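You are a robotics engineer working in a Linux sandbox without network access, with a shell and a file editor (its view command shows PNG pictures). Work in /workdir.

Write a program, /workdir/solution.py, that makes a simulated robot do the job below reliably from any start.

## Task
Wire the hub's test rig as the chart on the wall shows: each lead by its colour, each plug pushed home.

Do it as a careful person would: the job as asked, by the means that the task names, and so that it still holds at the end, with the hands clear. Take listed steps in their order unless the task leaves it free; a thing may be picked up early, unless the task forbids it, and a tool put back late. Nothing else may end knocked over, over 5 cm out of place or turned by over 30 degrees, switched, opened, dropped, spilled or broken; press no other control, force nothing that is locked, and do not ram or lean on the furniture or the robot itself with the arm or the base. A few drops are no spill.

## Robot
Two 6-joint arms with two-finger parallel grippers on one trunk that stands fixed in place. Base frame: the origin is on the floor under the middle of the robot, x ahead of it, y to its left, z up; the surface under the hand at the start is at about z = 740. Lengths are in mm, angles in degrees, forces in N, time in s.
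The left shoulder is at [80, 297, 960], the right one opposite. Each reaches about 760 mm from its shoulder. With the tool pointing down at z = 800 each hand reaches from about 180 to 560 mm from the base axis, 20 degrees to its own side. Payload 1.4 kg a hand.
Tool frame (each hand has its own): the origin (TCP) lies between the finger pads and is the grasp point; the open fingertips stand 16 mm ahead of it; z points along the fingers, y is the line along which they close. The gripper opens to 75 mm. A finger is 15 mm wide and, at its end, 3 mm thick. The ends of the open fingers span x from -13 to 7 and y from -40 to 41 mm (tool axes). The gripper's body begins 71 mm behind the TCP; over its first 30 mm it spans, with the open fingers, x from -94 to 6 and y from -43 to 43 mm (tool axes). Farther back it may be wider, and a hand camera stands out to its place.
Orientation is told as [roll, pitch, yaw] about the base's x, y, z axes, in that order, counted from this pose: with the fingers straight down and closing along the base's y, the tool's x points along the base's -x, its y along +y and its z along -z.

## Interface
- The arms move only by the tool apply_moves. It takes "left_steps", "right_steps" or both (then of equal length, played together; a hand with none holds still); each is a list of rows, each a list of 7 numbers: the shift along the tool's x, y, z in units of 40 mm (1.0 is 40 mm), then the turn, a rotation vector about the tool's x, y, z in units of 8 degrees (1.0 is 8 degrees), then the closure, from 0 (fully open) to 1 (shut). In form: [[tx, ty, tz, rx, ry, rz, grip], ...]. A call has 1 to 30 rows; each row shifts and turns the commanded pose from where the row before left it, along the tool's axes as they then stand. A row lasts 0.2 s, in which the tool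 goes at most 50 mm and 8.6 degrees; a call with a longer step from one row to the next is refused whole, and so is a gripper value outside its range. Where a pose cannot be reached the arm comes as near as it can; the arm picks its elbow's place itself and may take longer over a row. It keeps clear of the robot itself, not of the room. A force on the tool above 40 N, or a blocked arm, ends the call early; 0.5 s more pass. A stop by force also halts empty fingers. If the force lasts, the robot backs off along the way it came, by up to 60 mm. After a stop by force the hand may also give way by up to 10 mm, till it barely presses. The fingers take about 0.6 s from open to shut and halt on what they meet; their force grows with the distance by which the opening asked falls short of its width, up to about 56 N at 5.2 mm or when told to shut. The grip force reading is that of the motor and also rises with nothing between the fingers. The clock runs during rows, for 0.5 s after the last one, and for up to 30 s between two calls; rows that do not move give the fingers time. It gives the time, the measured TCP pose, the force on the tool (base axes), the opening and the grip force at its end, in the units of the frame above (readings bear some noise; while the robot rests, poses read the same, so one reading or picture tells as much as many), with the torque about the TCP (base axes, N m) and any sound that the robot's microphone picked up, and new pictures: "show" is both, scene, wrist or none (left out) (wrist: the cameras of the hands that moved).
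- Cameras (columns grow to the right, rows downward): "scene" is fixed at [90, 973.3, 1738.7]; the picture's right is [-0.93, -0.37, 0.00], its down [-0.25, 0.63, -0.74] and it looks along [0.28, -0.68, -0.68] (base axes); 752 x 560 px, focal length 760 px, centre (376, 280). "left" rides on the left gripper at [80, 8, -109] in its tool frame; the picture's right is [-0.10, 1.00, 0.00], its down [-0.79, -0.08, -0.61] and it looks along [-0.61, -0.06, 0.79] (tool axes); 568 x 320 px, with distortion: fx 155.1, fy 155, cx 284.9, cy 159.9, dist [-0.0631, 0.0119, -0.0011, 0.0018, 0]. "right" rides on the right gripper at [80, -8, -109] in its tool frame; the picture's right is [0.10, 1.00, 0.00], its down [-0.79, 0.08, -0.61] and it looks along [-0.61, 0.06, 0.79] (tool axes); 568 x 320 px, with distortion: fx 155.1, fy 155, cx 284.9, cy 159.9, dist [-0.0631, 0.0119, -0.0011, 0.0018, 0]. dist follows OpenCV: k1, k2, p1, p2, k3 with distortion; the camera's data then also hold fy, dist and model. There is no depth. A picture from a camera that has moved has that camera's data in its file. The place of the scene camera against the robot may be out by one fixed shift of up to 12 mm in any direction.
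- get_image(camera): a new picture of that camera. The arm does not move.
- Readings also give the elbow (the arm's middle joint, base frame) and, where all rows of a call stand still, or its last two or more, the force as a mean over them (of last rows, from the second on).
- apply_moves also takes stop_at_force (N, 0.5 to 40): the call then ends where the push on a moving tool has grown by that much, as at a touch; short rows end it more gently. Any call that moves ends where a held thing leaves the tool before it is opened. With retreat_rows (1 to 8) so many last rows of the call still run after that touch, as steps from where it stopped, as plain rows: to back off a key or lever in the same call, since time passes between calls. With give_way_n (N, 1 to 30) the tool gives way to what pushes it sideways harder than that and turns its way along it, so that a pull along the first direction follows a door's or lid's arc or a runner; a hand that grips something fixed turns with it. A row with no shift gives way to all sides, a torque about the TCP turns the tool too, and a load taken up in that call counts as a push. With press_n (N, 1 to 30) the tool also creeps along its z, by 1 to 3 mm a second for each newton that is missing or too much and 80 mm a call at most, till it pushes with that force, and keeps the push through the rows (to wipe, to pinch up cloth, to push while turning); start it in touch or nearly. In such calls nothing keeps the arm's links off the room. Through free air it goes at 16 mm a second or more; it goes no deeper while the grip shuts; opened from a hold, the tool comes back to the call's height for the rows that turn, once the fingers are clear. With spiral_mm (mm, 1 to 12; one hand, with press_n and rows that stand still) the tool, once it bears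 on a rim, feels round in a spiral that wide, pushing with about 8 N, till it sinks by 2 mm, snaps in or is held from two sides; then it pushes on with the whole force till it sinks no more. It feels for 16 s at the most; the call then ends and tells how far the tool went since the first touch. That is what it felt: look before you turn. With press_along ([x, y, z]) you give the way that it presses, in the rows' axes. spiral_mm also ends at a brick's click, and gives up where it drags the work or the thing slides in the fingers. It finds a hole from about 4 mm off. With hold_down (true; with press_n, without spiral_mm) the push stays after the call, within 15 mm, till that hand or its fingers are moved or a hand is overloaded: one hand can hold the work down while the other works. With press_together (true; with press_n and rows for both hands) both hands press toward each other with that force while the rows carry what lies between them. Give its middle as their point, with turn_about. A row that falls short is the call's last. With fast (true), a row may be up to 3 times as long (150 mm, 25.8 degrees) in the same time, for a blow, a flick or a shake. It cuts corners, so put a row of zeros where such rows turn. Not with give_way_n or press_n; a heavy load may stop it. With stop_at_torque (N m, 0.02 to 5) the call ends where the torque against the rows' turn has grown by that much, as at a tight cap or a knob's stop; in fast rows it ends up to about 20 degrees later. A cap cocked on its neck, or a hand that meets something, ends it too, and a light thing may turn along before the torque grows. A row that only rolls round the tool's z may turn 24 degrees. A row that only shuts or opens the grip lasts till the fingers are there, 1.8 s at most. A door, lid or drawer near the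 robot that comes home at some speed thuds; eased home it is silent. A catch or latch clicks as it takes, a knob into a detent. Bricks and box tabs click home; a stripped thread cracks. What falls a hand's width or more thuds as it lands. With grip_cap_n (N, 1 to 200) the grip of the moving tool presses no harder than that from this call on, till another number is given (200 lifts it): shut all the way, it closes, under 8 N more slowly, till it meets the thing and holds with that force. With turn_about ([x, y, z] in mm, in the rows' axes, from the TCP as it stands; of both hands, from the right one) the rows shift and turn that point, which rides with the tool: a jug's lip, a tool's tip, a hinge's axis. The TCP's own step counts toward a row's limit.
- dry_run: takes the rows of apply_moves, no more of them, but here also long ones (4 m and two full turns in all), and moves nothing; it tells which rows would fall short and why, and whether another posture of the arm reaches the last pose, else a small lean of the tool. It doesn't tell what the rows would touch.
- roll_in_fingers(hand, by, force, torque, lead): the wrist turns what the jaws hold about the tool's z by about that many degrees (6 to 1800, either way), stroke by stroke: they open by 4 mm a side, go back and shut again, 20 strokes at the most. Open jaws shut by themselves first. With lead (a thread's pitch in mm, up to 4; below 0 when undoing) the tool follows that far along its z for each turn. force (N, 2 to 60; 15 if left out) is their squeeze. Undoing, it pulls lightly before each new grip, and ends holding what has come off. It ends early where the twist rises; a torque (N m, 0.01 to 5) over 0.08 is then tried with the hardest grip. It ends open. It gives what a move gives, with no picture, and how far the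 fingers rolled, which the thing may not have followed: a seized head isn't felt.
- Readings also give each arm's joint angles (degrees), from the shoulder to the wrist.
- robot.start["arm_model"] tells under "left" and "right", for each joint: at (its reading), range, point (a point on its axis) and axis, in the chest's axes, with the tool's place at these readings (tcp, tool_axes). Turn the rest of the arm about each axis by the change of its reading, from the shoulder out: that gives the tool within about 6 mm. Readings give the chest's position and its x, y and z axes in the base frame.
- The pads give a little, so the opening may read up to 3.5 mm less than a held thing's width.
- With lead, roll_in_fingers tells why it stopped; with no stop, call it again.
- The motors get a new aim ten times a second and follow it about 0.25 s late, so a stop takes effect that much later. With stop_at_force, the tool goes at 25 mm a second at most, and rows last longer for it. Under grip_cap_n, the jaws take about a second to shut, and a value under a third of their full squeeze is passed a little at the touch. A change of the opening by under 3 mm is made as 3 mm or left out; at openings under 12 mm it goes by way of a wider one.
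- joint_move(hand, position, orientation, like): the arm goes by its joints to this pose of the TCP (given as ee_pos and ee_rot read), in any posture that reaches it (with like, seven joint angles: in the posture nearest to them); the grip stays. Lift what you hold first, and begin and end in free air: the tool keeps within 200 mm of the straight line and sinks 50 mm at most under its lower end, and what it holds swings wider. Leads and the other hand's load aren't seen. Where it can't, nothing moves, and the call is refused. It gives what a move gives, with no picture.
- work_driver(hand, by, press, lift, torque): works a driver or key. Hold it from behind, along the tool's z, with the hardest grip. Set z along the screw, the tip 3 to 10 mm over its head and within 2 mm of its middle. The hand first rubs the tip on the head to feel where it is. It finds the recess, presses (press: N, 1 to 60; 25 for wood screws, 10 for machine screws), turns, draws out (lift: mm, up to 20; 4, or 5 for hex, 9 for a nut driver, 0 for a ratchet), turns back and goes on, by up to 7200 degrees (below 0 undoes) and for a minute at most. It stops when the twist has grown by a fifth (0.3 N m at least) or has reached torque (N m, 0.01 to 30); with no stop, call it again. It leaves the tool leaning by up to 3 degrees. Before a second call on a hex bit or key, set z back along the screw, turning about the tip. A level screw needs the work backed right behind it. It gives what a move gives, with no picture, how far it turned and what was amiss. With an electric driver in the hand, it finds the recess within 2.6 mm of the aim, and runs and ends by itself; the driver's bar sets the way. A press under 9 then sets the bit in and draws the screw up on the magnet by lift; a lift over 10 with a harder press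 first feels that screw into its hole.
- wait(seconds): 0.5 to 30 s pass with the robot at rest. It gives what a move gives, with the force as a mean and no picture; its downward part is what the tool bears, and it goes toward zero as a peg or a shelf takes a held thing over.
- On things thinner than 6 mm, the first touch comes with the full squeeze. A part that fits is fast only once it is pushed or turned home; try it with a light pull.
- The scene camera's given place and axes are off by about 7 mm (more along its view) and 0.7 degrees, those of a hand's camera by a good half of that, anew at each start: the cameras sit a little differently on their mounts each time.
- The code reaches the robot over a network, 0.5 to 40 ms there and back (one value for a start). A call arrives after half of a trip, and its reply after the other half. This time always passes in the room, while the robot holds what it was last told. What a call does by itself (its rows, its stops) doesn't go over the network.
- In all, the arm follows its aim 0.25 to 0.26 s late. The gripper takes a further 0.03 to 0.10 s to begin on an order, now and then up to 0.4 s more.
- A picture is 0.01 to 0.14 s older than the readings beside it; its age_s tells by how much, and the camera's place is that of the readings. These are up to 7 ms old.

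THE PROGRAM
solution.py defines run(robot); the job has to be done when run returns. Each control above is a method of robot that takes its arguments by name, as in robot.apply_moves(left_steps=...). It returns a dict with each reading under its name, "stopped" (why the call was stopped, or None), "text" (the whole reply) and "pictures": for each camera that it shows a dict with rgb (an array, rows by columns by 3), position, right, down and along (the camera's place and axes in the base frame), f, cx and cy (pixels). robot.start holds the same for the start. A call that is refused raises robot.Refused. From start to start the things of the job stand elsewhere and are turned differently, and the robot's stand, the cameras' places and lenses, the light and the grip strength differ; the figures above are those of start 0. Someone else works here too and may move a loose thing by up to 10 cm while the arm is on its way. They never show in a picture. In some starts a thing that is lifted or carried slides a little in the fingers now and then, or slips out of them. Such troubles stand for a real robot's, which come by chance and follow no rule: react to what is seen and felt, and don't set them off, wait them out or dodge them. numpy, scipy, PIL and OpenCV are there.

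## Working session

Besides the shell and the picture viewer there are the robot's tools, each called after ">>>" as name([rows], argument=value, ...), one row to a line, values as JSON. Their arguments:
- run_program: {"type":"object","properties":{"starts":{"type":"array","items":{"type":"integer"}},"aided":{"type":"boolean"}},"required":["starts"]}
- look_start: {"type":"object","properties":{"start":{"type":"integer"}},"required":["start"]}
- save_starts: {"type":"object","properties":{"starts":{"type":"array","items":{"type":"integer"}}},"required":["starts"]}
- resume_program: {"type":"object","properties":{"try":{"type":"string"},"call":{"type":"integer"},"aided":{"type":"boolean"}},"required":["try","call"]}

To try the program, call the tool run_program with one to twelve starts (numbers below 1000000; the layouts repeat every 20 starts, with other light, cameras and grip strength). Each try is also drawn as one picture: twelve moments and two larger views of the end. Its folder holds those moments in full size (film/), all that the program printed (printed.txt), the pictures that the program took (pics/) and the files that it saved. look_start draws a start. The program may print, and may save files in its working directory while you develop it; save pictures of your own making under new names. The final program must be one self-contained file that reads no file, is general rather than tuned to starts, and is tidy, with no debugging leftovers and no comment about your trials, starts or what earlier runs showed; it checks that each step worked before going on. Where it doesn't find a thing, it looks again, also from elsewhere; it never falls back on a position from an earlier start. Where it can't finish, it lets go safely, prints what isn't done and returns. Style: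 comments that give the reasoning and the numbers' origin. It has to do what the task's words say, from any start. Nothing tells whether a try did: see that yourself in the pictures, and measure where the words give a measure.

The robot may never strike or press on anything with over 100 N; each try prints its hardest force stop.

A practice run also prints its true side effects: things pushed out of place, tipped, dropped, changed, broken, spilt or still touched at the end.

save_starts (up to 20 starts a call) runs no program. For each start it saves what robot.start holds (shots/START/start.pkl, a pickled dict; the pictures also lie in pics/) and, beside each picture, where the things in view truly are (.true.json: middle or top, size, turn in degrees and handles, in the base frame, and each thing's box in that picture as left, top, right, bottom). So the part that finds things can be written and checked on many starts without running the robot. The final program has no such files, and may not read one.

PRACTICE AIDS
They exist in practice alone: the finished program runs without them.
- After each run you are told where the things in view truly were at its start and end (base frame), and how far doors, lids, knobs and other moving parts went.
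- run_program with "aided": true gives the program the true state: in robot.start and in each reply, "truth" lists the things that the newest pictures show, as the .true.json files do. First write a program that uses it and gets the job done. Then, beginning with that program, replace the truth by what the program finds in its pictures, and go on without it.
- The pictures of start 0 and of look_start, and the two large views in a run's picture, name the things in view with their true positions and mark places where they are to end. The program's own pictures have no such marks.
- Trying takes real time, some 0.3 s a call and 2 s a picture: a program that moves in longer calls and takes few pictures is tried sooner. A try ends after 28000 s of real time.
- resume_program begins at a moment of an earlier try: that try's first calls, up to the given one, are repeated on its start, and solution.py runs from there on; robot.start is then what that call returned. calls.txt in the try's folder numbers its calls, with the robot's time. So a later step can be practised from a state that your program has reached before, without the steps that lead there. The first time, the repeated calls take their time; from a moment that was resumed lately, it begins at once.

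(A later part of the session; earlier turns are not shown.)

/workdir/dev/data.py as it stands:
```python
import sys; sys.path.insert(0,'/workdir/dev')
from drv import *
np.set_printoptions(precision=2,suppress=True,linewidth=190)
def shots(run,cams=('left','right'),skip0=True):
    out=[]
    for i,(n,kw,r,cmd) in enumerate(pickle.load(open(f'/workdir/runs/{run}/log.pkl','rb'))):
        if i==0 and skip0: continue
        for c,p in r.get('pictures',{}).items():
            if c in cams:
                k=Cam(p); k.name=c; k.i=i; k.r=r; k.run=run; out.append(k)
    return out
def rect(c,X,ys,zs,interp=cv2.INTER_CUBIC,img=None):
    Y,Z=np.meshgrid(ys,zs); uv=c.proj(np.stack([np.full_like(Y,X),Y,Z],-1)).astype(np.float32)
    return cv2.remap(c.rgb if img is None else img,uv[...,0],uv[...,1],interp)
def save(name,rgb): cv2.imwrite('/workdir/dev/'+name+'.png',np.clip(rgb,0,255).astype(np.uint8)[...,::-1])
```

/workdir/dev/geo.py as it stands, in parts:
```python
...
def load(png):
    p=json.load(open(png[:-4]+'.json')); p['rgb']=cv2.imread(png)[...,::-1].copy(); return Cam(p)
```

View /workdir/dev/a.png

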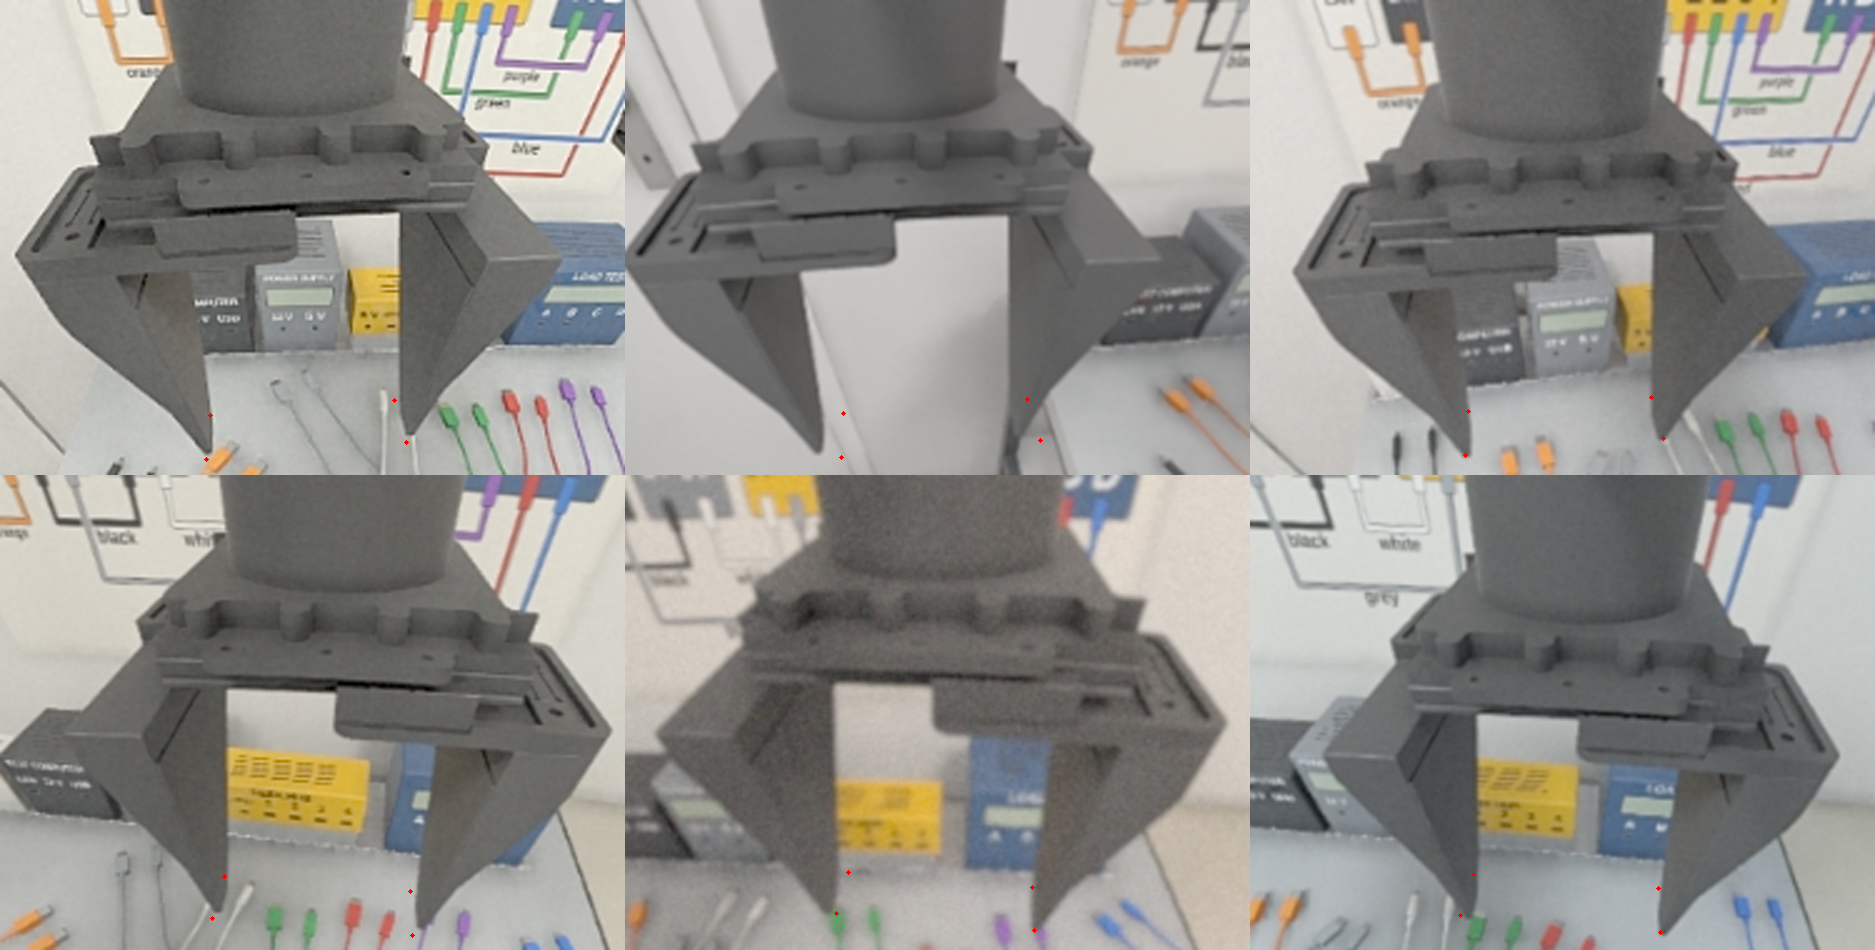

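```bash
cd /workdir; mkdir -p src; cat > src/10_geometry.py <<'E'
import cv2
import numpy as np
from PIL import Image, ImageDraw, ImageFont
from scipy.optimize import least_squares
from scipy.spatial.transform import Rotation

# ------------------------------------------------------------------ geometry
# Poses are 4 x 4 matrices, lengths are mm and angles degrees. The "rig frame"
# has its origin in the middle of the first socket, x into the boxes' common
# front, y to the left and z up.

FINGERS_DOWN = np.diag([-1.0, 1.0, -1.0])


def pose(rotation=None, position=(0, 0, 0)):
    T = np.eye(4)
    T[:3, :3] = np.eye(3) if rotation is None else rotation
    T[:3, 3] = position
    return T


def turn(vector):
    """Rotation matrix of a rotation vector in degrees."""
    return cv2.Rodrigues(np.radians(np.asarray(vector, float)))[0]


def turn_of(rotation):
    return Rotation.from_matrix(rotation[:3, :3]).as_rotvec(degrees=True)


def nudge(x):
    """The pose that shifts by x[:3] and turns by the rotation vector x[3:6]."""
    return pose(turn(x[3:6]), x[:3])


def nudge_of(T):
    return np.r_[T[:3, 3], turn_of(T)]


def shift(x=0.0, y=0.0, z=0.0):
    return pose(position=(x, y, z))


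def inverse(T):
    return pose(T[:3, :3].T, -T[:3, :3].T @ T[:3, 3])


def carry(T, points):
    return np.asarray(points, float) @ T[:3, :3].T + T[:3, 3]


def euler(roll=0.0, pitch=0.0, yaw=0.0):
    return Rotation.from_euler("xyz", [roll, pitch, yaw], degrees=True).as_matrix()


def leaning(position, lean, yaw=0.0):
    """Tool pose with the fingers pointing down and `lean` degrees forward."""
    return pose(euler(0, -lean, yaw) @ FINGERS_DOWN, position)


def heading(T):
    """Which way a pose's x axis points, seen from above."""
    return np.degrees(np.arctan2(T[1, 0], T[0, 0]))


def blur(image, sigma):
    return cv2.GaussianBlur(image, (0, 0), sigma)


class View:
    """A picture together with its lens and the pose T of its camera."""

    def __init__(self, picture):
        self.rgb = picture["rgb"].astype(np.float32)
        self.grey = self.rgb @ np.float32([0.4, 0.45, 0.15])
        self.focal = np.array([picture["f"], picture.get("fy", picture["f"])], float)
        self.centre = np.array([picture["cx"], picture["cy"]], float)
        self.dist = np.array(picture.get("dist", np.zeros(5)), float)
        axes = np.array([picture[k] for k in ("right", "down", "along")], float).T
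        self.told = pose(Rotation.from_matrix(axes).as_matrix(), picture["position"])
        self.T = self.told

    def project(self, points, T=None):
        """Pixels of points; those behind or far beside the lens land far outside."""
        T = self.T if T is None else T
        q = (np.asarray(points, float) - T[:3, 3]) @ T[:3, :3]
        depth = np.maximum(q[..., 2], 1e-3)
        x, y = np.clip(q[..., 0] / depth, -4, 4), np.clip(q[..., 1] / depth, -4, 4)
        k1, k2, p1, p2, k3 = self.dist
        r2 = x * x + y * y
        k = 1 + r2 * (k1 + r2 * (k2 + r2 * k3))
        u = x * k + 2 * p1 * x * y + p2 * (r2 + 2 * x * x)
        v = y * k + 2 * p2 * x * y + p1 * (r2 + 2 * y * y)
        return np.stack([u, v], -1) * self.focal + self.centre

    def rays(self, pixels):
        matrix = np.array([[self.focal[0], 0, self.centre[0]], [0, self.focal[1], self.centre[1]], [0, 0, 1]])
        flat = cv2.undistortPoints(np.asarray(pixels, float).reshape(-1, 1, 2), matrix, self.dist)[:, 0]
        return np.c_[flat, np.ones(len(flat))] @ self.T[:3, :3].T

    def on_level(self, pixels, z):
        rays = self.rays(pixels)
        return self.T[:3, 3] + rays * ((z - self.T[2, 3]) / rays[:, 2])[:, None]

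    def inside(self, pixels, margin=2):
        size = np.array(self.grey.shape[::-1])
        return np.all((pixels > margin) & (pixels < size - 1 - margin), axis=-1)

    @staticmethod
    def sample(image, pixels):
        pixels = pixels.astype(np.float32)
        return cv2.remap(image, pixels[..., 0], pixels[..., 1], cv2.INTER_LINEAR, borderMode=cv2.BORDER_REPLICATE)


E
cat > src/20_rig.py <<'E'
# ------------------------------------------------------------------- the rig
# The rig's make: five boxes screwed to one plate, their fronts flush and all
# sockets in one row. The numbers were measured from close pictures (good to
# 0.2 mm); "s" is the distance to the right of the first socket, so y = -s.

BENCH = -46.0   # the bench top lies this far under the row of sockets
WALL = 157.0    # and the chart this far behind the fronts

SOCKETS = {     # name: (s, the kind of plug that it takes)
    "network LAN": (0, "network"), "computer LAN": (60, "network"),
    "computer 12 V": (96, "round"), "computer USB": (132, "wide"),
    "supply 12 V": (196, "round"), "supply 5 V": (236, "round"),
    "hub 5 V": (302, "round"), "hub HOST": (332, "narrow"),
    "hub 1": (362, "wide"), "hub 2": (392, "wide"), "hub 3": (422, "wide"), "hub 4": (452, "wide"),
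    "tester A": (533, "narrow"), "tester B": (569, "narrow"),
    "tester C": (605, "narrow"), "tester D": (641, "narrow"),
}
MOUTHS = {"network": (13.2, 9.4), "round": (6.2, 6.2), "wide": (13.0, 5.4), "narrow": (9.2, 3.4)}
FRONTS = [      # left, right, bottom, top, grey of the paint, grey of the print
    (-22, 24, -43, 38, 180, 35), (41, 152, -43, 49, 46, 200), (172, 260, -43, 78, 85, 205),
    (283.5, 470, -15, 39, 118, 35), (503, 669, -43, 79, 60, 205),
]
DISPLAYS = [(180.2, 254.0, 34.1, 57.9), (520.0, 653.5, 34.1, 57.9)]
LABELS = [      # text, middle (s, z), width, height
    ("NETWORK", 0.23, 31.46, 39.6, 5.7), ("LAN", 0.58, 17.61, 23.8, 8.6),
    ("TEST COMPUTER", 96.87, 41.47, 97.4, 8.4), ("LAN", 60.37, 17.63, 23.9, 8.7),
    ("12 V", 96.34, 17.84, 25.1, 8.7), ("USB", 131.98, 17.78, 24.3, 8.8),
    ("POWER SUPPLY", 217.45, 71.51, 78.0, 7.1), ("12 V", 196.28, 17.69, 25.1, 8.7),
    ("5 V", 236.11, 17.61, 23.3, 11.0), ("DESK HUB", 376.93, 31.52, 67.0, 9.3),
    ("5 V", 302.0, 17.64, 23.4, 10.9), ("HOST", 332.1, 17.64, 25.2, 6.5),
    ("1", 360.79, 17.6, 5.3, 10.9), ("2", 391.49, 17.71, 7.9, 10.9),
    ("3", 421.54, 17.67, 7.7, 10.9), ("4", 451.59, 17.53, 9.1, 11.1),
    ("LOAD TESTER", 586.41, 71.49, 90.3, 9.5), ("A", 532.5, 17.42, 10.9, 11.2),
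    ("B", 568.62, 17.67, 9.6, 10.9), ("C", 604.49, 17.71, 10.0, 11.0), ("D", 640.58, 17.66, 9.6, 10.8),
]
STRIP = (-70.0, 720.0, -60.0, 120.0)   # the part of the front plane that is looked at


def draw_front():
    """The rig's front as a grey drawing, 4 pixels to the mm."""
    image = np.full((int(4 * (STRIP[3] - STRIP[2])), int(4 * (STRIP[1] - STRIP[0]))), 120, np.float32)
    s = STRIP[0] + (np.arange(image.shape[1]) + 0.5) / 4
    z = STRIP[3] - (np.arange(image.shape[0]) + 0.5) / 4

    def paint(cover, grey):
        image[:] += np.clip(cover, 0, 1) * (grey - image)

    def box(left, right, bottom, top):
        across = np.clip(4 * np.minimum(s - left, right - s) + 0.5, 0, 1)
        return np.outer(np.clip(4 * np.minimum(z - bottom, top - z) + 0.5, 0, 1), across)

    for *edges, grey, _ in FRONTS:
        paint(box(*edges), grey)
    for left, right, bottom, top in DISPLAYS:
        paint(box(left - 1, right + 1, bottom - 1, top + 1), 35)
        paint(box(left, right, bottom, top), 133)
    for at, kind in SOCKETS.values():
        for rim, grey in ((0.9, 105), (0, 35)):
            w, h = np.array(MOUTHS[kind]) / 2 + rim
            disc = 4 * (w - np.hypot(s - at, z[:, None])) + 0.5
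            paint(disc if kind == "round" else box(at - w, at + w, -h, h), grey)
    font = ImageFont.load_default(100)
    for text, at, level, width, height in LABELS:
        sheet = Image.new("L", (1100, 160))
        ImageDraw.Draw(sheet).text((20, 10), text, 255, font, stroke_width=3)
        word = np.asarray(sheet.crop(sheet.getbbox()), np.float32) / 255
        u = ((s - at) / width + 0.5) * word.shape[1] + 9.5
        v = ((level - z) / height + 0.5) * word.shape[0] + 9.5
        cover = View.sample(blur(np.pad(word, 10), 2), np.stack(np.meshgrid(u, v), -1))
        paint(cover, next(f[5] for f in FRONTS if f[0] < at < f[1]))
    return image


def landmarks():
    """Small patches of the front (left, right, bottom, top) that fix a camera well."""
    patches = []
    for _, at, level, width, height in LABELS:
        pieces = max(1, round(width / 30))
        cuts = at + np.linspace(-1, 1, pieces + 1) * (width / 2 + (4 if width < 12 else 1.5))
        patches += [(a, b, level - height / 2 - 2, level + height / 2 + 2) for a, b in zip(cuts, cuts[1:])]
    for left, right, bottom, top in DISPLAYS:
        patches += [(left - 4, left + 12, bottom - 4, top + 4), (right - 12, right + 4, bottom - 4, top + 4)]
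    return patches


class RigFinder:
    """Finds where a camera is from the print on the rig's front.

    The picture is redrawn as the front would look from straight ahead if the
    camera's guessed pose were right. Where patches of the drawing turn up in
    it tells how the pose has to be corrected; this is done from coarse to fine.
    """

    def __init__(self):
        self.drawing = draw_front()
        self.scaled = {}
        self.fine = landmarks()
        self.coarse = [(-22, 24, -10, 38), (41, 152, -10, 49), (172, 260, -10, 78), (283, 365, -15, 39),
                       (345, 410, -15, 39), (385, 470, -15, 39), (503, 590, -10, 79), (582, 669, -10, 79)]

    def _scale(self, mm):
        if mm not in self.scaled:
            s = np.arange(STRIP[0], STRIP[1], mm)
            z = np.arange(STRIP[3], STRIP[2], -mm)
            S, Z = np.meshgrid(s, z)
            pixels = np.stack([4 * (S - STRIP[0]) - 0.5, 4 * (STRIP[3] - Z) - 0.5], -1)
            self.scaled[mm] = np.stack([0 * S, -S, Z], -1), View.sample(blur(self.drawing, 4 * mm), pixels)
        return self.scaled[mm]

    def matches(self, view, patches, mm, reach, least):
        """For each patch that is found: its place on the rig, its pixel and its likeness."""
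        plane, drawing = self._scale(mm)
        pixels = view.project(plane)
        seen = view.inside(pixels)
        strip = view.sample(view.grey, pixels)
        places, found, likeness = [], [], []
        pad = int(reach / mm)
        for left, right, bottom, top in patches:
            u0, u1 = int((left - STRIP[0]) / mm), int((right - STRIP[0]) / mm) + 2
            v0, v1 = int((STRIP[3] - top) / mm), int((STRIP[3] - bottom) / mm) + 2
            a, b = max(u0 - pad, 0), max(v0 - pad, 0)
            if not seen[b:v1 + pad, a:u1 + pad].any():
                continue
            score = cv2.matchTemplate(strip[b:v1 + pad, a:u1 + pad], drawing[v0:v1, u0:u1], cv2.TM_CCOEFF_NORMED)
            _, best, _, (i, j) = cv2.minMaxLoc(score)
            if best < least or not (0 < i < score.shape[1] - 1 and 0 < j < score.shape[0] - 1):
                continue
            if not seen[b + j:b + j + v1 - v0, a + i:a + i + u1 - u0].all():
                continue
            across, down = peak(score[j, i - 1:i + 2]), peak(score[j - 1:j + 2, i])
            middle = plane[(v0 + v1) // 2, (u0 + u1) // 2]
            places.append(middle)
            found.append(middle - mm * np.array([0, a + i + across - u0, b + j + down - v0]))
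            likeness.append(best)
        return np.reshape(places, (-1, 3)), view.project(np.reshape(found, (-1, 3))), np.array(likeness)

    def locate(self, view, doubt):
        """Correct view.T, which may be out by `doubt` mm. Tells how many landmarks agree (0: left as it was)."""
        guess = view.T
        stages = [(self.fine, 1.0, 7, 0.6, 1.0), (self.fine, 0.6, 3, 0.7, 0.25)]
        if doubt > 5:
            stages = [(self.coarse, 2.0, 50, 0.5, 3.0), (self.coarse, 2.0, 20, 0.5, 2.0)] + stages[:1] + stages
        for patches, mm, reach, least, noise in stages:
            places, pixels, _ = self.matches(view, patches, mm, reach, least)
            if len(places) < 2:
                view.T = guess
                return 0
            start = view.T
            spread = doubt * np.array([1, 1, 1, 0.2, 0.2, 0.2])

            def misfit(x):
                error = (view.project(places, start @ nudge(x)) - pixels) / noise
                error /= (1 + (error ** 2).sum(1, keepdims=True)) ** 0.35   # lets wrong matches count little
                return np.r_[error.ravel(), nudge_of(inverse(guess) @ start @ nudge(x)) / spread]

            view.T = start @ nudge(least_squares(misfit, np.zeros(6), x_scale=spread, method="lm").x)
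        agree = np.linalg.norm(view.project(places) - pixels, axis=1) < 0.5
        if agree.sum() < 6 or agree.mean() < 0.6:
            view.T = guess
            return 0
        return int(agree.sum())

    def discover(self, view, camera):
        """Find the rig in a picture whose camera has the pose `camera` over the floor. Returns the rig's pose or None.

        The hub, the one large yellow thing with that print, gives the first guess.
        """
        hue, colour, light = cv2.split(cv2.cvtColor(blur(view.rgb, 1).astype(np.uint8), cv2.COLOR_RGB2HSV))
        yellow = (hue > 16) & (hue < 32) & (colour > 140) & (light > 70)
        _, _, stats, middles = cv2.connectedComponentsWithStats(yellow.astype(np.uint8))
        for blob in 1 + np.argsort(-stats[1:, cv2.CC_STAT_AREA])[:4]:
            view.T = camera
            hub = view.on_level(middles[blob], BENCH_HEIGHT - BENCH + 22)[0]
            for farther in (0, -30, 30, -60, 60):
                rig = shift(*(hub + [farther - 12, 377, -22]))
                view.T = inverse(rig) @ camera
                if self.locate(view, 25) >= 9:
                    return camera @ inverse(view.T)
        return None


def peak(three):
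    """Where a parabola through three neighbouring values peaks."""
    return 0.5 * (three[0] - three[2]) / min(three[0] - 2 * three[1] + three[2], -1e-9)


BENCH_HEIGHT = 740.0   # over the floor, as the robot's description gives it


E
cat > dev/build.sh <<'E'
#!/bin/bash
cd /workdir; cat src/[0-9]*.py > dev/core.py
E
chmod +x dev/build.sh; dev/build.sh; cd dev; cat > t1.py <<'E'
from data import *
import core as C, time
F=C.RigFinder()
T,obs=pickle.load(open('ba.pkl','rb'))
k=1.0022
logs={}
E=[];N=[]
t=time.time()
for run,i,name,p,R,p0,R0_ in obs[::3]:
    if run not in logs: logs[run]=pickle.load(open(f'../runs/{run}/log.pkl','rb'))
    v=C.View(logs[run][i][2]['pictures'][name])
    G=Rot.from_rotvec([.00095,0,0]).as_matrix()
    ref=C.pose(G@R,G@(p-[545,320-43.43,880-102.56])/k)
    v.T=C.inverse(C.shift(545,277,786))@v.told
    n=F.locate(v,15); N.append(n)
    P=np.array([0,ref[1,3],0]); 
    E.append(np.r_[C.carry(C.inverse(v.T),P)-C.carry(C.inverse(ref),P),C.turn_of(C.inverse(ref)@v.T)])
E=np.array(E); print(N,(time.time()-t)/len(N)); ok=np.array(N)>0; print(E[ok].mean(0),E[ok].std(0),np.abs(E[ok]).max(0))
for i in range(20):
    s=pickle.load(open(f'../shots/{i}/start.pkl','rb')); o=[]
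    for h in ('scene','left','right'):
        v=C.View(s['pictures'][h]); r=F.discover(v,v.told); o.append(None if r is None else C.nudge_of(r).round(0).astype(int).tolist())
    print(i,*o)
E
python3 t1.py
```

```text
[17, 18, 11, 20, 23, 24, 24, 24, 24, 21, 23, 24, 24, 12, 25, 21, 10, 29, 27, 27, 19, 10, 10, 19, 17, 15, 21, 23, 31, 27, 24, 23, 17, 19, 18, 20, 16, 27, 0, 21, 28, 27, 30, 28, 29, 27, 29, 29, 28, 28, 26, 15, 21, 20, 24, 25, 31, 28, 29, 27, 26, 28, 16] 0.17583325552561926
[-0.   -0.03 -0.1   0.14 -0.04  0.  ] [0.38 0.24 2.14 0.28 0.51 0.05] [ 2.87  1.87 16.51  1.85  4.    0.2 ]
0 [502, 434, 772, 1, 0, 0] None [495, 422, 785, 1, 4, -3]
1 [553, 290, 796, 1, 0, 0] None None
2 [535, 235, 786, 0, 0, -1] None None
3 [539, 319, 795, 0, 0, 0] None [533, 356, 808, 3, -1, 2]
4 [542, 351, 777, 0, 0, 0] None None
5 [544, 393, 795, 0, -1, 0] None [486, 409, 804, 2, 3, 3]
6 [552, 279, 779, 0, 0, 0] None None
7 [534, 237, 796, 0, 0, 0] None None
8 [485, 355, 782, 1, 0, 0] None [507, 340, 811, 2, 0, -2]
9 [566, 300, 789, 0, -1, 0] None [531, 276, 776, -1, 2, 0]
10 [491, 382, 795, 0, 0, 0] None [493, 399, 816, 2, 1, -1]
11 [480, 277, 786, 0, 0, 0] None [512, 298, 810, 2, -2, -2]
12 [528, 288, 784, 0, 0, 0] None None
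13 [528, 344, 777, 0, 0, 0] None [532, 334, 796, 1, 1, 0]
14 [557, 311, 766, -1, 0, 0] None None
15 [480, 376, 789, 0, 1, 0] None [489, 404, 820, 3, -1, 1]
16 [536, 224, 777, 0, 1, 0] None None
17 [542, 292, 782, 0, 1, 0] None None
18 [538, 431, 795, 0, 0, -1] None None
19 [545, 349, 792, 0, 0, 1] None None
```

```bash
cd /workdir; python3 - <<'E'
s=open('src/20_rig.py').read()
a=s.index('    def locate(self'); b=s.index('    def discover(self')
s=s[:a]+'''    def locate(self, view, doubt):
        """Correct view.T, whose error (a nudge) has the covariance `doubt`.

        Returns the information matrix of what was seen, or None, with view.T
        left as it was, if too few landmarks agree.
        """
        guess = view.T
        whiten = np.linalg.inv(np.linalg.cholesky(doubt))
        stages = [(self.fine, 1.0, 8, 0.6, 1.0), (self.fine, 0.6, 3, 0.7, 0.2)]
        if np.trace(doubt[:3, :3]) > 6 ** 2:
            stages = [(self.coarse, 2.0, 50, 0.5, 3.0), (self.coarse, 2.0, 20, 0.5, 2.0)] + stages[:1] + stages
        for patches, mm, reach, least, noise in stages:
            places, pixels, _ = self.matches(view, patches, mm, reach, least)
            if len(places) < 2:
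                view.T = guess
                return None
            start = view.T

            def misfit(x):
                error = (view.project(places, start @ nudge(x)) - pixels) / noise
                error /= (1 + (error ** 2).sum(1, keepdims=True) / 4) ** 0.35   # lets wrong matches count little
                return np.r_[error.ravel(), whiten @ nudge_of(inverse(guess) @ start @ nudge(x))]

            fit = least_squares(misfit, np.zeros(6), x_scale=[1, 1, 1, 0.2, 0.2, 0.2], method="lm")
            view.T = start @ nudge(fit.x)
        agree = np.linalg.norm(view.project(places) - pixels, axis=1) < 0.5
        view.landmarks = int(agree.sum())
        if agree.sum() < 6 or agree.mean() < 0.6:
            view.T = guess
            return None
        seen = fit.jac[:-6][np.repeat(agree, 2)]
        return seen.T @ seen

'''+s[b:]
s=s.replace("if self.locate(view, 25) >= 9:","if self.locate(view, np.diag([25, 25, 25, 3, 3, 3]) ** 2) is not None and view.landmarks >= 9:")
open('src/20_rig.py','w').write(s)
E
cat > src/30_arm.py <<'E'
# ------------------------------------------------------------------ the arms

JOINTS = [0, 1, 3, 4, 5, 6]   # of the seven angles that are told, the third is a dummy


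class Chain:
    """An arm's kinematics as the motors see it, in the base frame."""

    def __init__(self, start, side):
        model = start["arm_model"][side]
        chest = pose(np.array(start["chest axes"], float).T, start["chest position"])
        self.zero = np.array(model["at"])[JOINTS]
        self.limits = np.array(model["range"])[JOINTS]
        self.points = carry(chest, np.array(model["point"])[JOINTS])
        axes = np.array(model["axis"])[JOINTS] @ chest[:3, :3].T
        self.axes = axes / np.linalg.norm(axes, axis=1, keepdims=True)
        self.tool = chest @ pose(Rotation.from_matrix(np.array(model["tool_axes"]).T).as_matrix(), model["tcp"])

    def forward(self, q):
        """The tool's pose, and its Jacobian in mm and degrees for each degree."""
        T, axes, points = np.eye(4), [], []
        for axis, point, angle in zip(self.axes, self.points, q - self.zero):
            axes.append(T[:3, :3] @ axis)
            points.append(carry(T, point))
            R = turn(axis * angle)
            T = T @ pose(R, point - R @ point)
        T = T @ self.tool
        return T, np.vstack([np.radians(np.cross(axes, T[:3, 3] - np.array(points))).T, np.transpose(axes)])

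    def solve(self, goal, q):
        """Joint angles near q that put the tool at goal, or None."""
        q = np.array(q, float)
        for _ in range(40):
            T, J = self.forward(q)
            error = np.r_[goal[:3, 3] - T[:3, 3], turn_of(goal[:3, :3] @ T[:3, :3].T)]
            if np.abs(error).max() < 0.01:
                return q
            step = np.linalg.lstsq(J, error, rcond=None)[0]
            q += step / max(1, np.abs(step).max() / 15)
        return None


class Arm:
    """One arm with its hand camera. Poses going in and out are true poses in the rig frame.

    The motors' readings are off by some degrees, so a Kalman filter keeps
    estimating 18 numbers from each picture of the rig: the joints' offsets,
    the camera's seat on the hand and the rig's place before the robot.
    """

    # How far a joint's command must lead it before it moves (measured on slow sweeps).
    LAG = np.array([0.3, 0.85, 0.45, 0.7, 0.4, 0.4])

    def __init__(self, robot, side, finder, rig):
        self.robot, self.side, self.finder = robot, side, finder
        self.chain = Chain(robot.start, side)
        self.reading = robot.start
        self.command = self.told()
        self.opening = 75.0
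        self.seat = inverse(self.told()) @ View(robot.start["pictures"][side]).told
        self.rig = rig
        self.state = np.zeros(18)
        self.doubt = np.diag(np.r_[1, 1, 1, 3, 1, 4, 4, 4, 4, 0.4, 0.4, 0.4, 15, 15, 8, 0.3, 0.3, 1] ** 2)
        self.last_look = self.angles()

    # --- where the hand is

    def told(self):
        return pose(euler(*self.reading[self.side + "_ee_rot"]) @ FINGERS_DOWN, self.reading[self.side + "_ee_pos"])

    def angles(self):
        """The motors' angles; the pose is told more finely than they are."""
        coarse = np.array(self.reading[self.side + "_joint angles"])[JOINTS]
        fine = self.chain.solve(self.told(), coarse)
        return coarse if fine is None else fine

    def tool(self, q=None, state=None):
        q = self.angles() if q is None else q
        state = self.state if state is None else state
        return inverse(self.rig @ nudge(state[12:])) @ self.chain.forward(q + state[:6])[0]

    def mount(self, state=None):
        return self.seat @ nudge((self.state if state is None else state)[6:12])

    def angles_for(self, goal, near=None):
        near = self.angles() if near is None else near
        q = self.chain.solve(self.rig @ nudge(self.state[12:]) @ goal, near + self.state[:6])
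        return None if q is None else q - self.state[:6]

    def gap(self):
        return self.reading[self.side + "_opening"]

    def force(self):
        return np.array(self.reading.get(self.side + "_mean force", self.reading[self.side + "_wrist_force"]))

    def look(self):
        """Take a picture and learn from it. Its `fixed` tells whether the rig was seen."""
        view = View(self.robot.get_image(camera=self.side)["pictures"][self.side])
        q = self.angles()
        # Play and sag in the joints change with every move, the more the longer it is.
        wander = 0.1 + 0.008 * np.minimum(np.abs(q - self.last_look), 30)
        self.doubt[:6, :6] += np.diag(wander ** 2)
        self.last_look = q
        for _ in range(2):
            guess = self.tool(q) @ self.mount()
            H = np.transpose([nudge_of(inverse(guess) @ self.tool(q, x) @ self.mount(x)) / 0.01
                              for x in self.state + 0.01 * np.eye(18)])
            expected = H @ self.doubt @ H.T
            view.T = guess
            information = self.finder.locate(view, expected)
            view.fixed = information is not None
            if not view.fixed:
                break
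            gain = self.doubt @ H.T @ np.linalg.inv(expected)
            correction = nudge_of(inverse(guess) @ view.T)
            self.state = self.state + gain @ correction
            if np.abs(correction[3:]).max() < 1:   # else the step was too long to be linear: do it again
                left = np.linalg.inv(np.linalg.inv(expected) + information)
                self.doubt = self.doubt - gain @ (expected - left) @ gain.T
                self.doubt = (self.doubt + self.doubt.T) / 2
                break
        view.tool = view.T @ inverse(self.mount())
        view.gap = self.gap()
        return view

    # --- moving

    def play(self, commands, step=30.0, rest=0, **options):
        """Send the motors through these poses (base frame), in rows of at most `step` mm and 7 degrees."""
        rows = []
        closure = float(np.clip(1 - self.opening / 75, 0, 1))
        for goal in commands:
            way, spin = goal[:3, 3] - self.command[:3, 3], turn_of(inverse(self.command) @ goal)
            count = int(max(1, np.ceil(np.linalg.norm(way) / step), np.ceil(np.linalg.norm(spin) / 7)))
            for k in range(count):
                axes = self.command[:3, :3] @ turn(spin * k / count)
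                rows.append(np.r_[axes.T @ way / count / 40, spin / count / 8, closure].tolist())
            self.command = goal
        rows += [[0.0] * 6 + [closure]] * rest
        for first in range(0, len(rows), 30):
            self.reading = self.robot.apply_moves(**{self.side + "_steps": rows[first:first + 30]}, **options)
            if self.reading["stopped"]:
                self.command = self.told()
                return False
        return True

    def play_angles(self, postures, **options):
        return self.play([self.chain.forward(q)[0] for q in postures], **options)

    def move(self, *goals, **options):
        """Go through these poses, leading each joint by its lag."""
        q, postures = self.angles(), []
        for goal in goals:
            aim = self.angles_for(goal, q)
            if aim is None:
                return False
            postures.append(aim + self.LAG * np.clip((aim - q) / 0.3, -1, 1))
            q = aim
        return self.play_angles(postures, **options)

    def grip(self, opening):
        self.opening = opening
        self.play([], rest=3)

    def settle(self, goal, within=0.5, tries=6):
        """Bring the tool exactly to goal: a dying wobble shakes the joints out of their stiction."""
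        aim = self.angles_for(goal)
        wobble = np.array([0.8, 2.0, -2.0, 1.6, 1.2, 1.2])
        centre = aim.copy()
        for k in range(tries):
            size = 1 if k == 0 else 0.8
            self.play_angles([centre + size * wobble * (-1) ** i * (1 - i / 20) for i in range(21)], step=48)
            if np.linalg.norm(self.tool()[:3, 3] - goal[:3, 3]) < within:
                return True
            centre += (aim - self.angles()) / (k + 1.3)
        return False


E
dev/build.sh
cat > dev/rec.py <<'E'
import pickle, numpy as np
class Recorder:
    def __init__(s,robot):
        s._r=robot; s.start=robot.start; s.Refused=robot.Refused; s.log=[('start',{},robot.start,None)]; s.notes=[]; s.truth=robot.start.get('truth')
    def __getattr__(s,name):
        def f(**kw):
            r=getattr(s._r,name)(**kw); s.log.append((name,kw,r,None))
            if r.get('truth'): s.truth=r['truth']
            return r
        return f
    def note(s,tag,**kw): s.notes.append((len(s.log)-1,tag,kw))
    def save(s): pickle.dump(s.log,open('log.pkl','wb')); pickle.dump(s.notes,open('notes.pkl','wb'))
np.set_printoptions(precision=2,suppress=True,linewidth=190)
E
cat > dev/exp.py <<'E'
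from core import *
from rec import Recorder
import sys
def setup(robot):
    R=Recorder(robot); F=RigFinder(); v=View(robot.start['pictures']['scene']); rig=F.discover(v,v.told)
    rig=shift(rig[0,3],rig[1,3],786)
    A={h:Arm(R,h,F,rig) for h in ('left','right')}
    return R,F,A,rig
def look(R,a,tag):
    v=a.look(); R.note(tag,side=a.side,T=v.T,tool=v.tool,fixed=v.fixed,n=getattr(v,'landmarks',0),state=a.state.copy(),gap=v.gap,mount=a.mount(),rig=a.rig@nudge(a.state[12:]),truth=R.truth); return v
def park(a,rig):
    s=1 if a.side=='left' else -1
    a.move(inverse(rig)@leaning([300,s*480,1000],10,s*30))
E
cat > solution.py <<'E'
import sys; sys.path.insert(0,'/workdir/dev')
from exp import *
def run(robot):
    R,F,A,rig=setup(robot); sys.stdout=open('out.txt','w')
    try:
        park(A['right'],rig)
        for h,ss in (('left',(200,330,100,0,250)),('right',(400,300,520,640,440))):
            a=A[h]
            for s,x,z,l,yw in zip(ss,(-140,-110,-110,-140,-90),(120,80,130,70,50),(25,35,15,35,40),(0,-15,10,0,20)):
                a.move(leaning([x,-s,z],l,yw)); p=a.tool(); v=look(R,a,'survey'); print(h,v.fixed,v.landmarks,nudge_of(inverse(p)@v.tool))
            print(a.state, np.sqrt(np.diag(a.doubt)))
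            a.grip(20)
            for s,x,z,l,yw in zip(ss[:3],(-140,-110,-110),(120,80,130),(25,35,15),(0,-15,10)):
                a.move(leaning([x,-s,z],l,yw)); p=a.tool(); v=look(R,a,'survey'); print(h,v.fixed,v.landmarks,nudge_of(inverse(p)@v.tool),p[:3,3]-[x,-s,z])
            park(a,rig)
        print(R.truth[:3])
    finally: R.save(); sys.stdout.flush()
E
```

```text
(no output)
```

>>> run_program(starts=[0,2,6,9,11,16], aided=true)

```text
start 0: the program ran to its end; ended at 47 s after 37 calls; force stops 0; side effects: none; picture: runs/006_start0/film.png
truly, at the start (base frame, mm): black test lead middle [289.0, 411.0, 743.0]; black round plug middle [388.0, 429.0, 745.0], turned -90.0 degrees; black round plug middle [377.0, 388.0, 745.0], turned -89.0 degrees; orange test lead middle [282.0, 359.0, 744.0]; orange network plug middle [377.0, 343.0, 746.0], turned -110.0 degrees; orange network plug middle [363.0, 305.0, 746.0], turned -113.0 degrees; grey test lead middle [278.0, 231.0, 742.0]; grey wide plug middle [388.0, 227.0, 744.0], turned -103.0 degrees; grey narrow plug middle [378.0, 188.0, 743.0], turned -103.0 degrees; white test lead middle [353.0, 138.0, 742.0]; white round plug middle [448.0, 129.0, 745.0], turned -107.0 degrees; white round plug middle [437.0, 91.0, 745.0], turned -107.0 degrees; green test lead middle [252.0, 79.0, 742.0]; green wide plug middle [362.0, 73.0, 744.0], turned -103.0 degrees; green narrow plug middle [352.0, 35.0, 743.0], turned -103.0 degrees; red test lead middle [314.0, -99.0, 743.0]
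truly, at the end (base frame, mm): black test lead middle [289.0, 411.0, 743.0]; black round plug middle [388.0, 429.0, 745.0], turned -90.0 degrees; black round plug middle [377.0, 388.0, 745.0], turned -89.0 degrees; orange test lead middle [282.0, 359.0, 744.0]; orange network plug middle [377.0, 343.0, 746.0], turned -110.0 degrees; orange network plug middle [363.0, 305.0, 746.0], turned -113.0 degrees; grey test lead middle [278.0, 231.0, 742.0]; grey wide plug middle [388.0, 227.0, 744.0], turned -103.0 degrees; grey narrow plug middle [378.0, 188.0, 743.0], turned -103.0 degrees; white test lead middle [353.0, 138.0, 742.0]; white round plug middle [448.0, 129.0, 745.0], turned -107.0 degrees; white round plug middle [437.0, 91.0, 745.0], turned -107.0 degrees; green test lead middle [252.0, 79.0, 742.0]; green wide plug middle [362.0, 73.0, 744.0], turned -103.0 degrees; green narrow plug middle [352.0, 35.0, 743.0], turned -103.0 degrees; red test lead middle [314.0, -99.0, 743.0]

start 2: the program ran to its end; ended at 48 s after 37 calls; force stops 0; side effects: none; picture: runs/006_start2/film.png
truly, at the start (base frame, mm): black test lead middle [264.0, 164.0, 742.0]; black round plug middle [342.0, 221.0, 745.0], turned -66.0 degrees; black round plug middle [358.0, 185.0, 745.0], turned -66.0 degrees; orange test lead middle [363.0, 92.0, 742.0]; orange network plug middle [446.0, 144.0, 746.0], turned -70.0 degrees; orange network plug middle [460.0, 106.0, 746.0], turned -70.0 degrees; grey test lead middle [306.0, 20.0, 743.0]; grey wide plug middle [414.0, 41.0, 744.0], turned -89.0 degrees; grey narrow plug middle [413.0, 1.0, 744.0], turned -90.0 degrees; white test lead middle [384.0, 5.0, 742.0]; white round plug middle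 [480.0, 7.0, 745.0], turned -101.0 degrees; white round plug middle [473.0, -32.0, 745.0], turned -101.0 degrees; green test lead middle [359.0, -171.0, 742.0]; green wide plug middle [462.0, -125.0, 744.0], turned -75.0 degrees; green narrow plug middle [466.0, -166.0, 743.0], turned -74.0 degrees; red test lead middle [306.0, -232.0, 742.0]
truly, at the end (base frame, mm): black test lead middle [264.0, 164.0, 742.0]; black round plug middle [342.0, 221.0, 745.0], turned -66.0 degrees; black round plug middle [358.0, 185.0, 745.0], turned -66.0 degrees; orange test lead middle [363.0, 92.0, 742.0]; orange network plug middle [446.0, 144.0, 746.0], turned -70.0 degrees; orange network plug middle [460.0, 106.0, 746.0], turned -70.0 degrees; grey test lead middle [306.0, 20.0, 743.0]; grey wide plug middle [414.0, 41.0, 744.0], turned -89.0 degrees; grey narrow plug middle [413.0, 1.0, 744.0], turned -90.0 degrees; white test lead middle [384.0, 5.0, 742.0]; white round plug middle [480.0, 7.0, 745.0], turned -101.0 degrees; white round plug middle [473.0, -32.0, 745.0], turned -101.0 degrees; green test lead middle [359.0, -171.0, 742.0]; green wide plug middle [462.0, -125.0, 744.0], turned -75.0 degrees; green narrow plug middle [466.0, -166.0, 743.0], turned -74.0 degrees; red test lead middle [306.0, -232.0, 742.0]

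start 6: the program ran to its end; ended at 48 s after 37 calls; force stops 0; side effects: none; picture: runs/006_start6/film.png
truly, at the start (base frame, mm): black test lead middle [354.0, 292.0, 742.0]; black round plug middle [449.0, 305.0, 745.0], turned -95.0 degrees; black round plug middle [446.0, 265.0, 745.0], turned -95.0 degrees; orange test lead middle [329.0, 177.0, 742.0]; orange network plug middle [427.0, 183.0, 746.0], turned -99.0 degrees; orange network plug middle [421.0, 143.0, 746.0], turned -99.0 degrees; grey test lead middle [308.0, 78.0, 743.0]; grey wide plug middle [419.0, 97.0, 744.0], turned -93.0 degrees; grey narrow plug middle [412.0, 66.0, 744.0], turned -83.0 degrees; white test lead middle [390.0, 62.0, 742.0]; white round plug middle [488.0, 69.0, 745.0], turned -100.0 degrees; white round plug middle [479.0, 30.0, 745.0], turned -96.0 degrees; green test lead middle [327.0, -155.0, 742.0]; green wide plug middle [415.0, -87.0, 744.0], turned -62.0 degrees; green narrow plug middle [431.0, -123.0, 743.0], turned -66.0 degrees; red test lead middle [386.0, -206.0, 742.0]
truly, at the end (base frame, mm): black test lead middle [354.0, 292.0, 742.0]; black round plug middle [449.0, 305.0, 745.0], turned -95.0 degrees; black round plug middle [446.0, 265.0, 745.0], turned -95.0 degrees; orange test lead middle [329.0, 177.0, 742.0]; orange network plug middle [427.0, 183.0, 746.0], turned -99.0 degrees; orange network plug middle [421.0, 143.0, 746.0], turned -99.0 degrees; grey test lead middle [308.0, 78.0, 743.0]; grey wide plug middle [419.0, 97.0, 744.0], turned -93.0 degrees; grey narrow plug middle [412.0, 66.0, 744.0], turned -83.0 degrees; white test lead middle [390.0, 62.0, 742.0]; white round plug middle [488.0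, 69.0, 745.0], turned -100.0 degrees; white round plug middle [479.0, 30.0, 745.0], turned -96.0 degrees; green test lead middle [327.0, -155.0, 742.0]; green wide plug middle [415.0, -87.0, 744.0], turned -62.0 degrees; green narrow plug middle [431.0, -123.0, 743.0], turned -66.0 degrees; red test lead middle [386.0, -206.0, 742.0]

start 9: the program ran to its end; ended at 45 s after 37 calls; force stops 0; side effects: none; picture: runs/006_start9/film.png
truly, at the start (base frame, mm): black test lead middle [360.0, 204.0, 742.0]; black round plug middle [423.0, 276.0, 745.0], turned -54.0 degrees; black round plug middle [447.0, 243.0, 745.0], turned -54.0 degrees; orange test lead middle [318.0, 98.0, 743.0]; orange network plug middle [399.0, 153.0, 746.0], turned -69.0 degrees; orange network plug middle [414.0, 117.0, 746.0], turned -67.0 degrees; grey test lead middle [344.0, 70.0, 743.0]; grey wide plug middle [455.0, 79.0, 744.0], turned -91.0 degrees; grey narrow plug middle [447.0, 40.0, 743.0], turned -94.0 degrees; white test lead middle [330.0, -46.0, 744.0]; white round plug middle [419.0, -8.0, 745.0], turned -75.0 degrees; white round plug middle [425.0, -50.0, 746.0], turned -87.0 degrees; green test lead middle [381.0, -77.0, 742.0]; green wide plug middle [491.0, -95.0, 744.0], turned -110.0 degrees; green narrow plug middle [475.0, -132.0, 743.0], turned -110.0 degrees; red test lead middle [347.0, -205.0, 742.0]
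truly, at the end (base frame, mm): black test lead middle [360.0, 204.0, 742.0]; black round plug middle [423.0, 276.0, 745.0], turned -54.0 degrees; black round plug middle [447.0, 243.0, 745.0], turned -54.0 degrees; orange test lead middle [318.0, 98.0, 743.0]; orange network plug middle [399.0, 153.0, 746.0], turned -69.0 degrees; orange network plug middle [414.0, 117.0, 746.0], turned -67.0 degrees; grey test lead middle [344.0, 70.0, 743.0]; grey wide plug middle [455.0, 79.0, 744.0], turned -91.0 degrees; grey narrow plug middle [447.0, 40.0, 743.0], turned -94.0 degrees; white test lead middle [330.0, -46.0, 744.0]; white round plug middle [419.0, -8.0, 745.0], turned -75.0 degrees; white round plug middle [425.0, -50.0, 746.0], turned -87.0 degrees; green test lead middle [381.0, -77.0, 742.0]; green wide plug middle [491.0, -95.0, 744.0], turned -110.0 degrees; green narrow plug middle [475.0, -132.0, 743.0], turned -110.0 degrees; red test lead middle [347.0, -205.0, 742.0]

start 11: the program ran to its end; ended at 47 s after 37 calls; force stops 0; side effects: none; picture: runs/006_start11/film.png
truly, at the start (base frame, mm): black test lead middle [293.0, 185.0, 744.0]; black round plug middle [360.0, 253.0, 745.0], turned 141.0 degrees; black round plug middle [367.0, 235.0, 746.0], turned 117.0 degrees; orange test lead middle [271.0, 156.0, 743.0]; orange network plug middle [357.0, 184.0, 746.0], turned -89.0 degrees; orange network plug middle [373.0, 156.0, 746.0], turned -84.0 degrees; grey test lead middle [297.0, 80.0, 742.0]; grey wide plug middle [404.0, 106.0, 744.0], turned -87.0 degrees; grey narrow plug middle [405.0, 66.0, 743.0], turned -87.0 degrees; white test lead middle [322.0, 9.0, 742.0]; white round plug middle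 [418.0, 9.0, 745.0], turned -102.0 degrees; white round plug middle [409.0, -30.0, 745.0], turned -102.0 degrees; green test lead middle [250.0, -135.0, 743.0]; green wide plug middle [344.0, -77.0, 744.0], turned -69.0 degrees; green narrow plug middle [357.0, -114.0, 743.0], turned -69.0 degrees; red test lead middle [261.0, -150.0, 744.0]
truly, at the end (base frame, mm): black test lead middle [293.0, 185.0, 744.0]; black round plug middle [360.0, 253.0, 745.0], turned 141.0 degrees; black round plug middle [367.0, 235.0, 746.0], turned 117.0 degrees; orange test lead middle [271.0, 156.0, 743.0]; orange network plug middle [357.0, 184.0, 746.0], turned -89.0 degrees; orange network plug middle [373.0, 156.0, 746.0], turned -84.0 degrees; grey test lead middle [297.0, 80.0, 742.0]; grey wide plug middle [404.0, 106.0, 744.0], turned -87.0 degrees; grey narrow plug middle [405.0, 66.0, 743.0], turned -87.0 degrees; white test lead middle [322.0, 9.0, 742.0]; white round plug middle [418.0, 9.0, 745.0], turned -102.0 degrees; white round plug middle [409.0, -30.0, 745.0], turned -102.0 degrees; green test lead middle [250.0, -135.0, 743.0]; green wide plug middle [344.0, -77.0, 744.0], turned -69.0 degrees; green narrow plug middle [357.0, -114.0, 743.0], turned -69.0 degrees; red test lead middle [261.0, -150.0, 744.0]

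start 16: the program ran to its end; ended at 45 s after 37 calls; force stops 0; side effects: none; picture: runs/006_start16/film.png
truly, at the start (base frame, mm): black test lead middle [256.0, 178.0, 742.0]; black round plug middle [349.0, 200.0, 745.0], turned -89.0 degrees; black round plug middle [350.0, 160.0, 745.0], turned -89.0 degrees; orange test lead middle [248.0, 51.0, 742.0]; orange network plug middle [345.0, 63.0, 746.0], turned -95.0 degrees; orange network plug middle [342.0, 24.0, 746.0], turned -95.0 degrees; grey test lead middle [316.0, -27.0, 743.0]; grey wide plug middle [413.0, 25.0, 744.0], turned -69.0 degrees; grey narrow plug middle [412.0, 16.0, 752.0], turned -55.0 degrees; white test lead middle [387.0, -49.0, 743.0]; white round plug middle [486.0, -68.0, 745.0], turned -106.0 degrees; white round plug middle [461.0, -100.0, 745.0], turned -111.0 degrees; green test lead middle [301.0, -130.0, 742.0]; green wide plug middle [411.0, -132.0, 744.0], turned -102.0 degrees; green narrow plug middle [402.0, -171.0, 743.0], turned -102.0 degrees; red test lead middle [298.0, -292.0, 742.0]
truly, at the end (base frame, mm): black test lead middle [256.0, 178.0, 742.0]; black round plug middle [349.0, 200.0, 745.0], turned -89.0 degrees; black round plug middle [350.0, 160.0, 745.0], turned -89.0 degrees; orange test lead middle [248.0, 51.0, 742.0]; orange network plug middle [345.0, 63.0, 746.0], turned -95.0 degrees; orange network plug middle [342.0, 24.0, 746.0], turned -95.0 degrees; grey test lead middle [316.0, -27.0, 743.0]; grey wide plug middle [413.0, 25.0, 744.0], turned -69.0 degrees; grey narrow plug middle [412.0, 16.0, 752.0], turned -55.0 degrees; white test lead middle [387.0, -49.0, 743.0]; white round plug middle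 [486.0, -68.0, 745.0], turned -106.0 degrees; white round plug middle [461.0, -100.0, 745.0], turned -111.0 degrees; green test lead middle [301.0, -130.0, 742.0]; green wide plug middle [411.0, -132.0, 744.0], turned -102.0 degrees; green narrow plug middle [402.0, -171.0, 743.0], turned -102.0 degrees; red test lead middle [298.0, -292.0, 742.0]
```

```bash
cd /workdir; cat runs/006_start0/out.txt | cut -c1-330; grep -c True runs/006*/out.txt
```

```text
left True 30 [-9.52 -1.79  7.36 -0.3  -1.2  -4.9 ]
left True 27 [ 1.31  2.29  0.92 -0.24  0.25  0.03]
left True 23 [-0.14 -2.19  0.78  0.22 -0.33 -0.02]
left True 27 [-2.54 -2.89  0.07  0.54  0.33 -0.29]
left True 21 [ 1.29  1.52 -0.94 -0.12  0.    0.1 ]
[-0.02 -0.24  0.59 -0.76  0.16  4.91  1.68 -0.04  4.42 -0.26  0.11 -0.02 -8.35 -0.05  0.61 -0.13  0.45 -0.06] [0.69 0.41 0.32 0.68 0.32 0.48 1.75 2.69 1.82 0.24 0.31 0.35 2.33 5.38 4.56 0.16 0.21 0.67]
left True 25 [-0.34  0.11 -2.04 -0.19 -0.33  0.21] [-1.63  0.32 -1.05]
left True 25 [ 0.62  2.19  1.4  -0.24  0.22  0.01] [-1.95  1.09 -5.18]
left True 23 [-0.58 -1.65 -0.7   0.42 -0.18  0.11] [-1.1   0.36  5.5 ]
right True 32 [-12.17   5.71   6.48   0.58  -4.04  -2.28]
right True 27 [ 1.71 -3.33 -1.31  0.05 -0.34 -0.16]
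right True 23 [-0.59  0.53 -1.06  0.41  0.58  0.37]
right True 19 [ 2.08  1.92  2.01 -0.53  0.18 -0.05]
right True 25 [-2.82 -1.47  0.64  0.5  -0.04  0.04]
[ 0.52 -0.14  0.39 -1.62  3.33 -1.66  0.38  1.32  3.29 -0.11  0.2   0.13 -1.82 -4.68  1.94  0.26  0.72 -0.45] [0.6  0.51 0.54 0.57 0.35 0.48 2.32 2.63 2.13 0.26 0.32 0.35 7.52 5.13 4.91 0.19 0.22 0.59]
right True 29 [ 0.09  0.72  1.27 -0.09 -0.15 -0.11] [-3.08 -0.85 -1.04]
right True 29 [ 0.27 -1.29  1.3   0.19  0.08 -0.12] [-3.09  1.39  1.01]
right True 28 [ 0.36  1.13 -1.41  0.07 -0.19  0.  ] [4.26 2.66 0.52]
[{'name': 'black test lead', 'centre': [289.0, 411.0, 743.0], 'corners': [[230.0, 396.0, 743.0], [356.0, 387.0, 745.0], [367.0, 429.0, 745.0], [231.0, 428.0, 742.0]], 'top_z': 747.0}, {'name': 'black round plug', 'centre': [388.0, 429.0, 745.0], 'size': [10.0, 10.0, 46.0], 'yaw': -90.0, 'tilt': 90, 'foot_top_z': [740.0, 750.0]},
runs/006_start0/out.txt:16
runs/006_start11/out.txt:16
runs/006_start16/out.txt:16
runs/006_start2/out.txt:16
runs/006_start6/out.txt:16
runs/006_start9/out.txt:16
```

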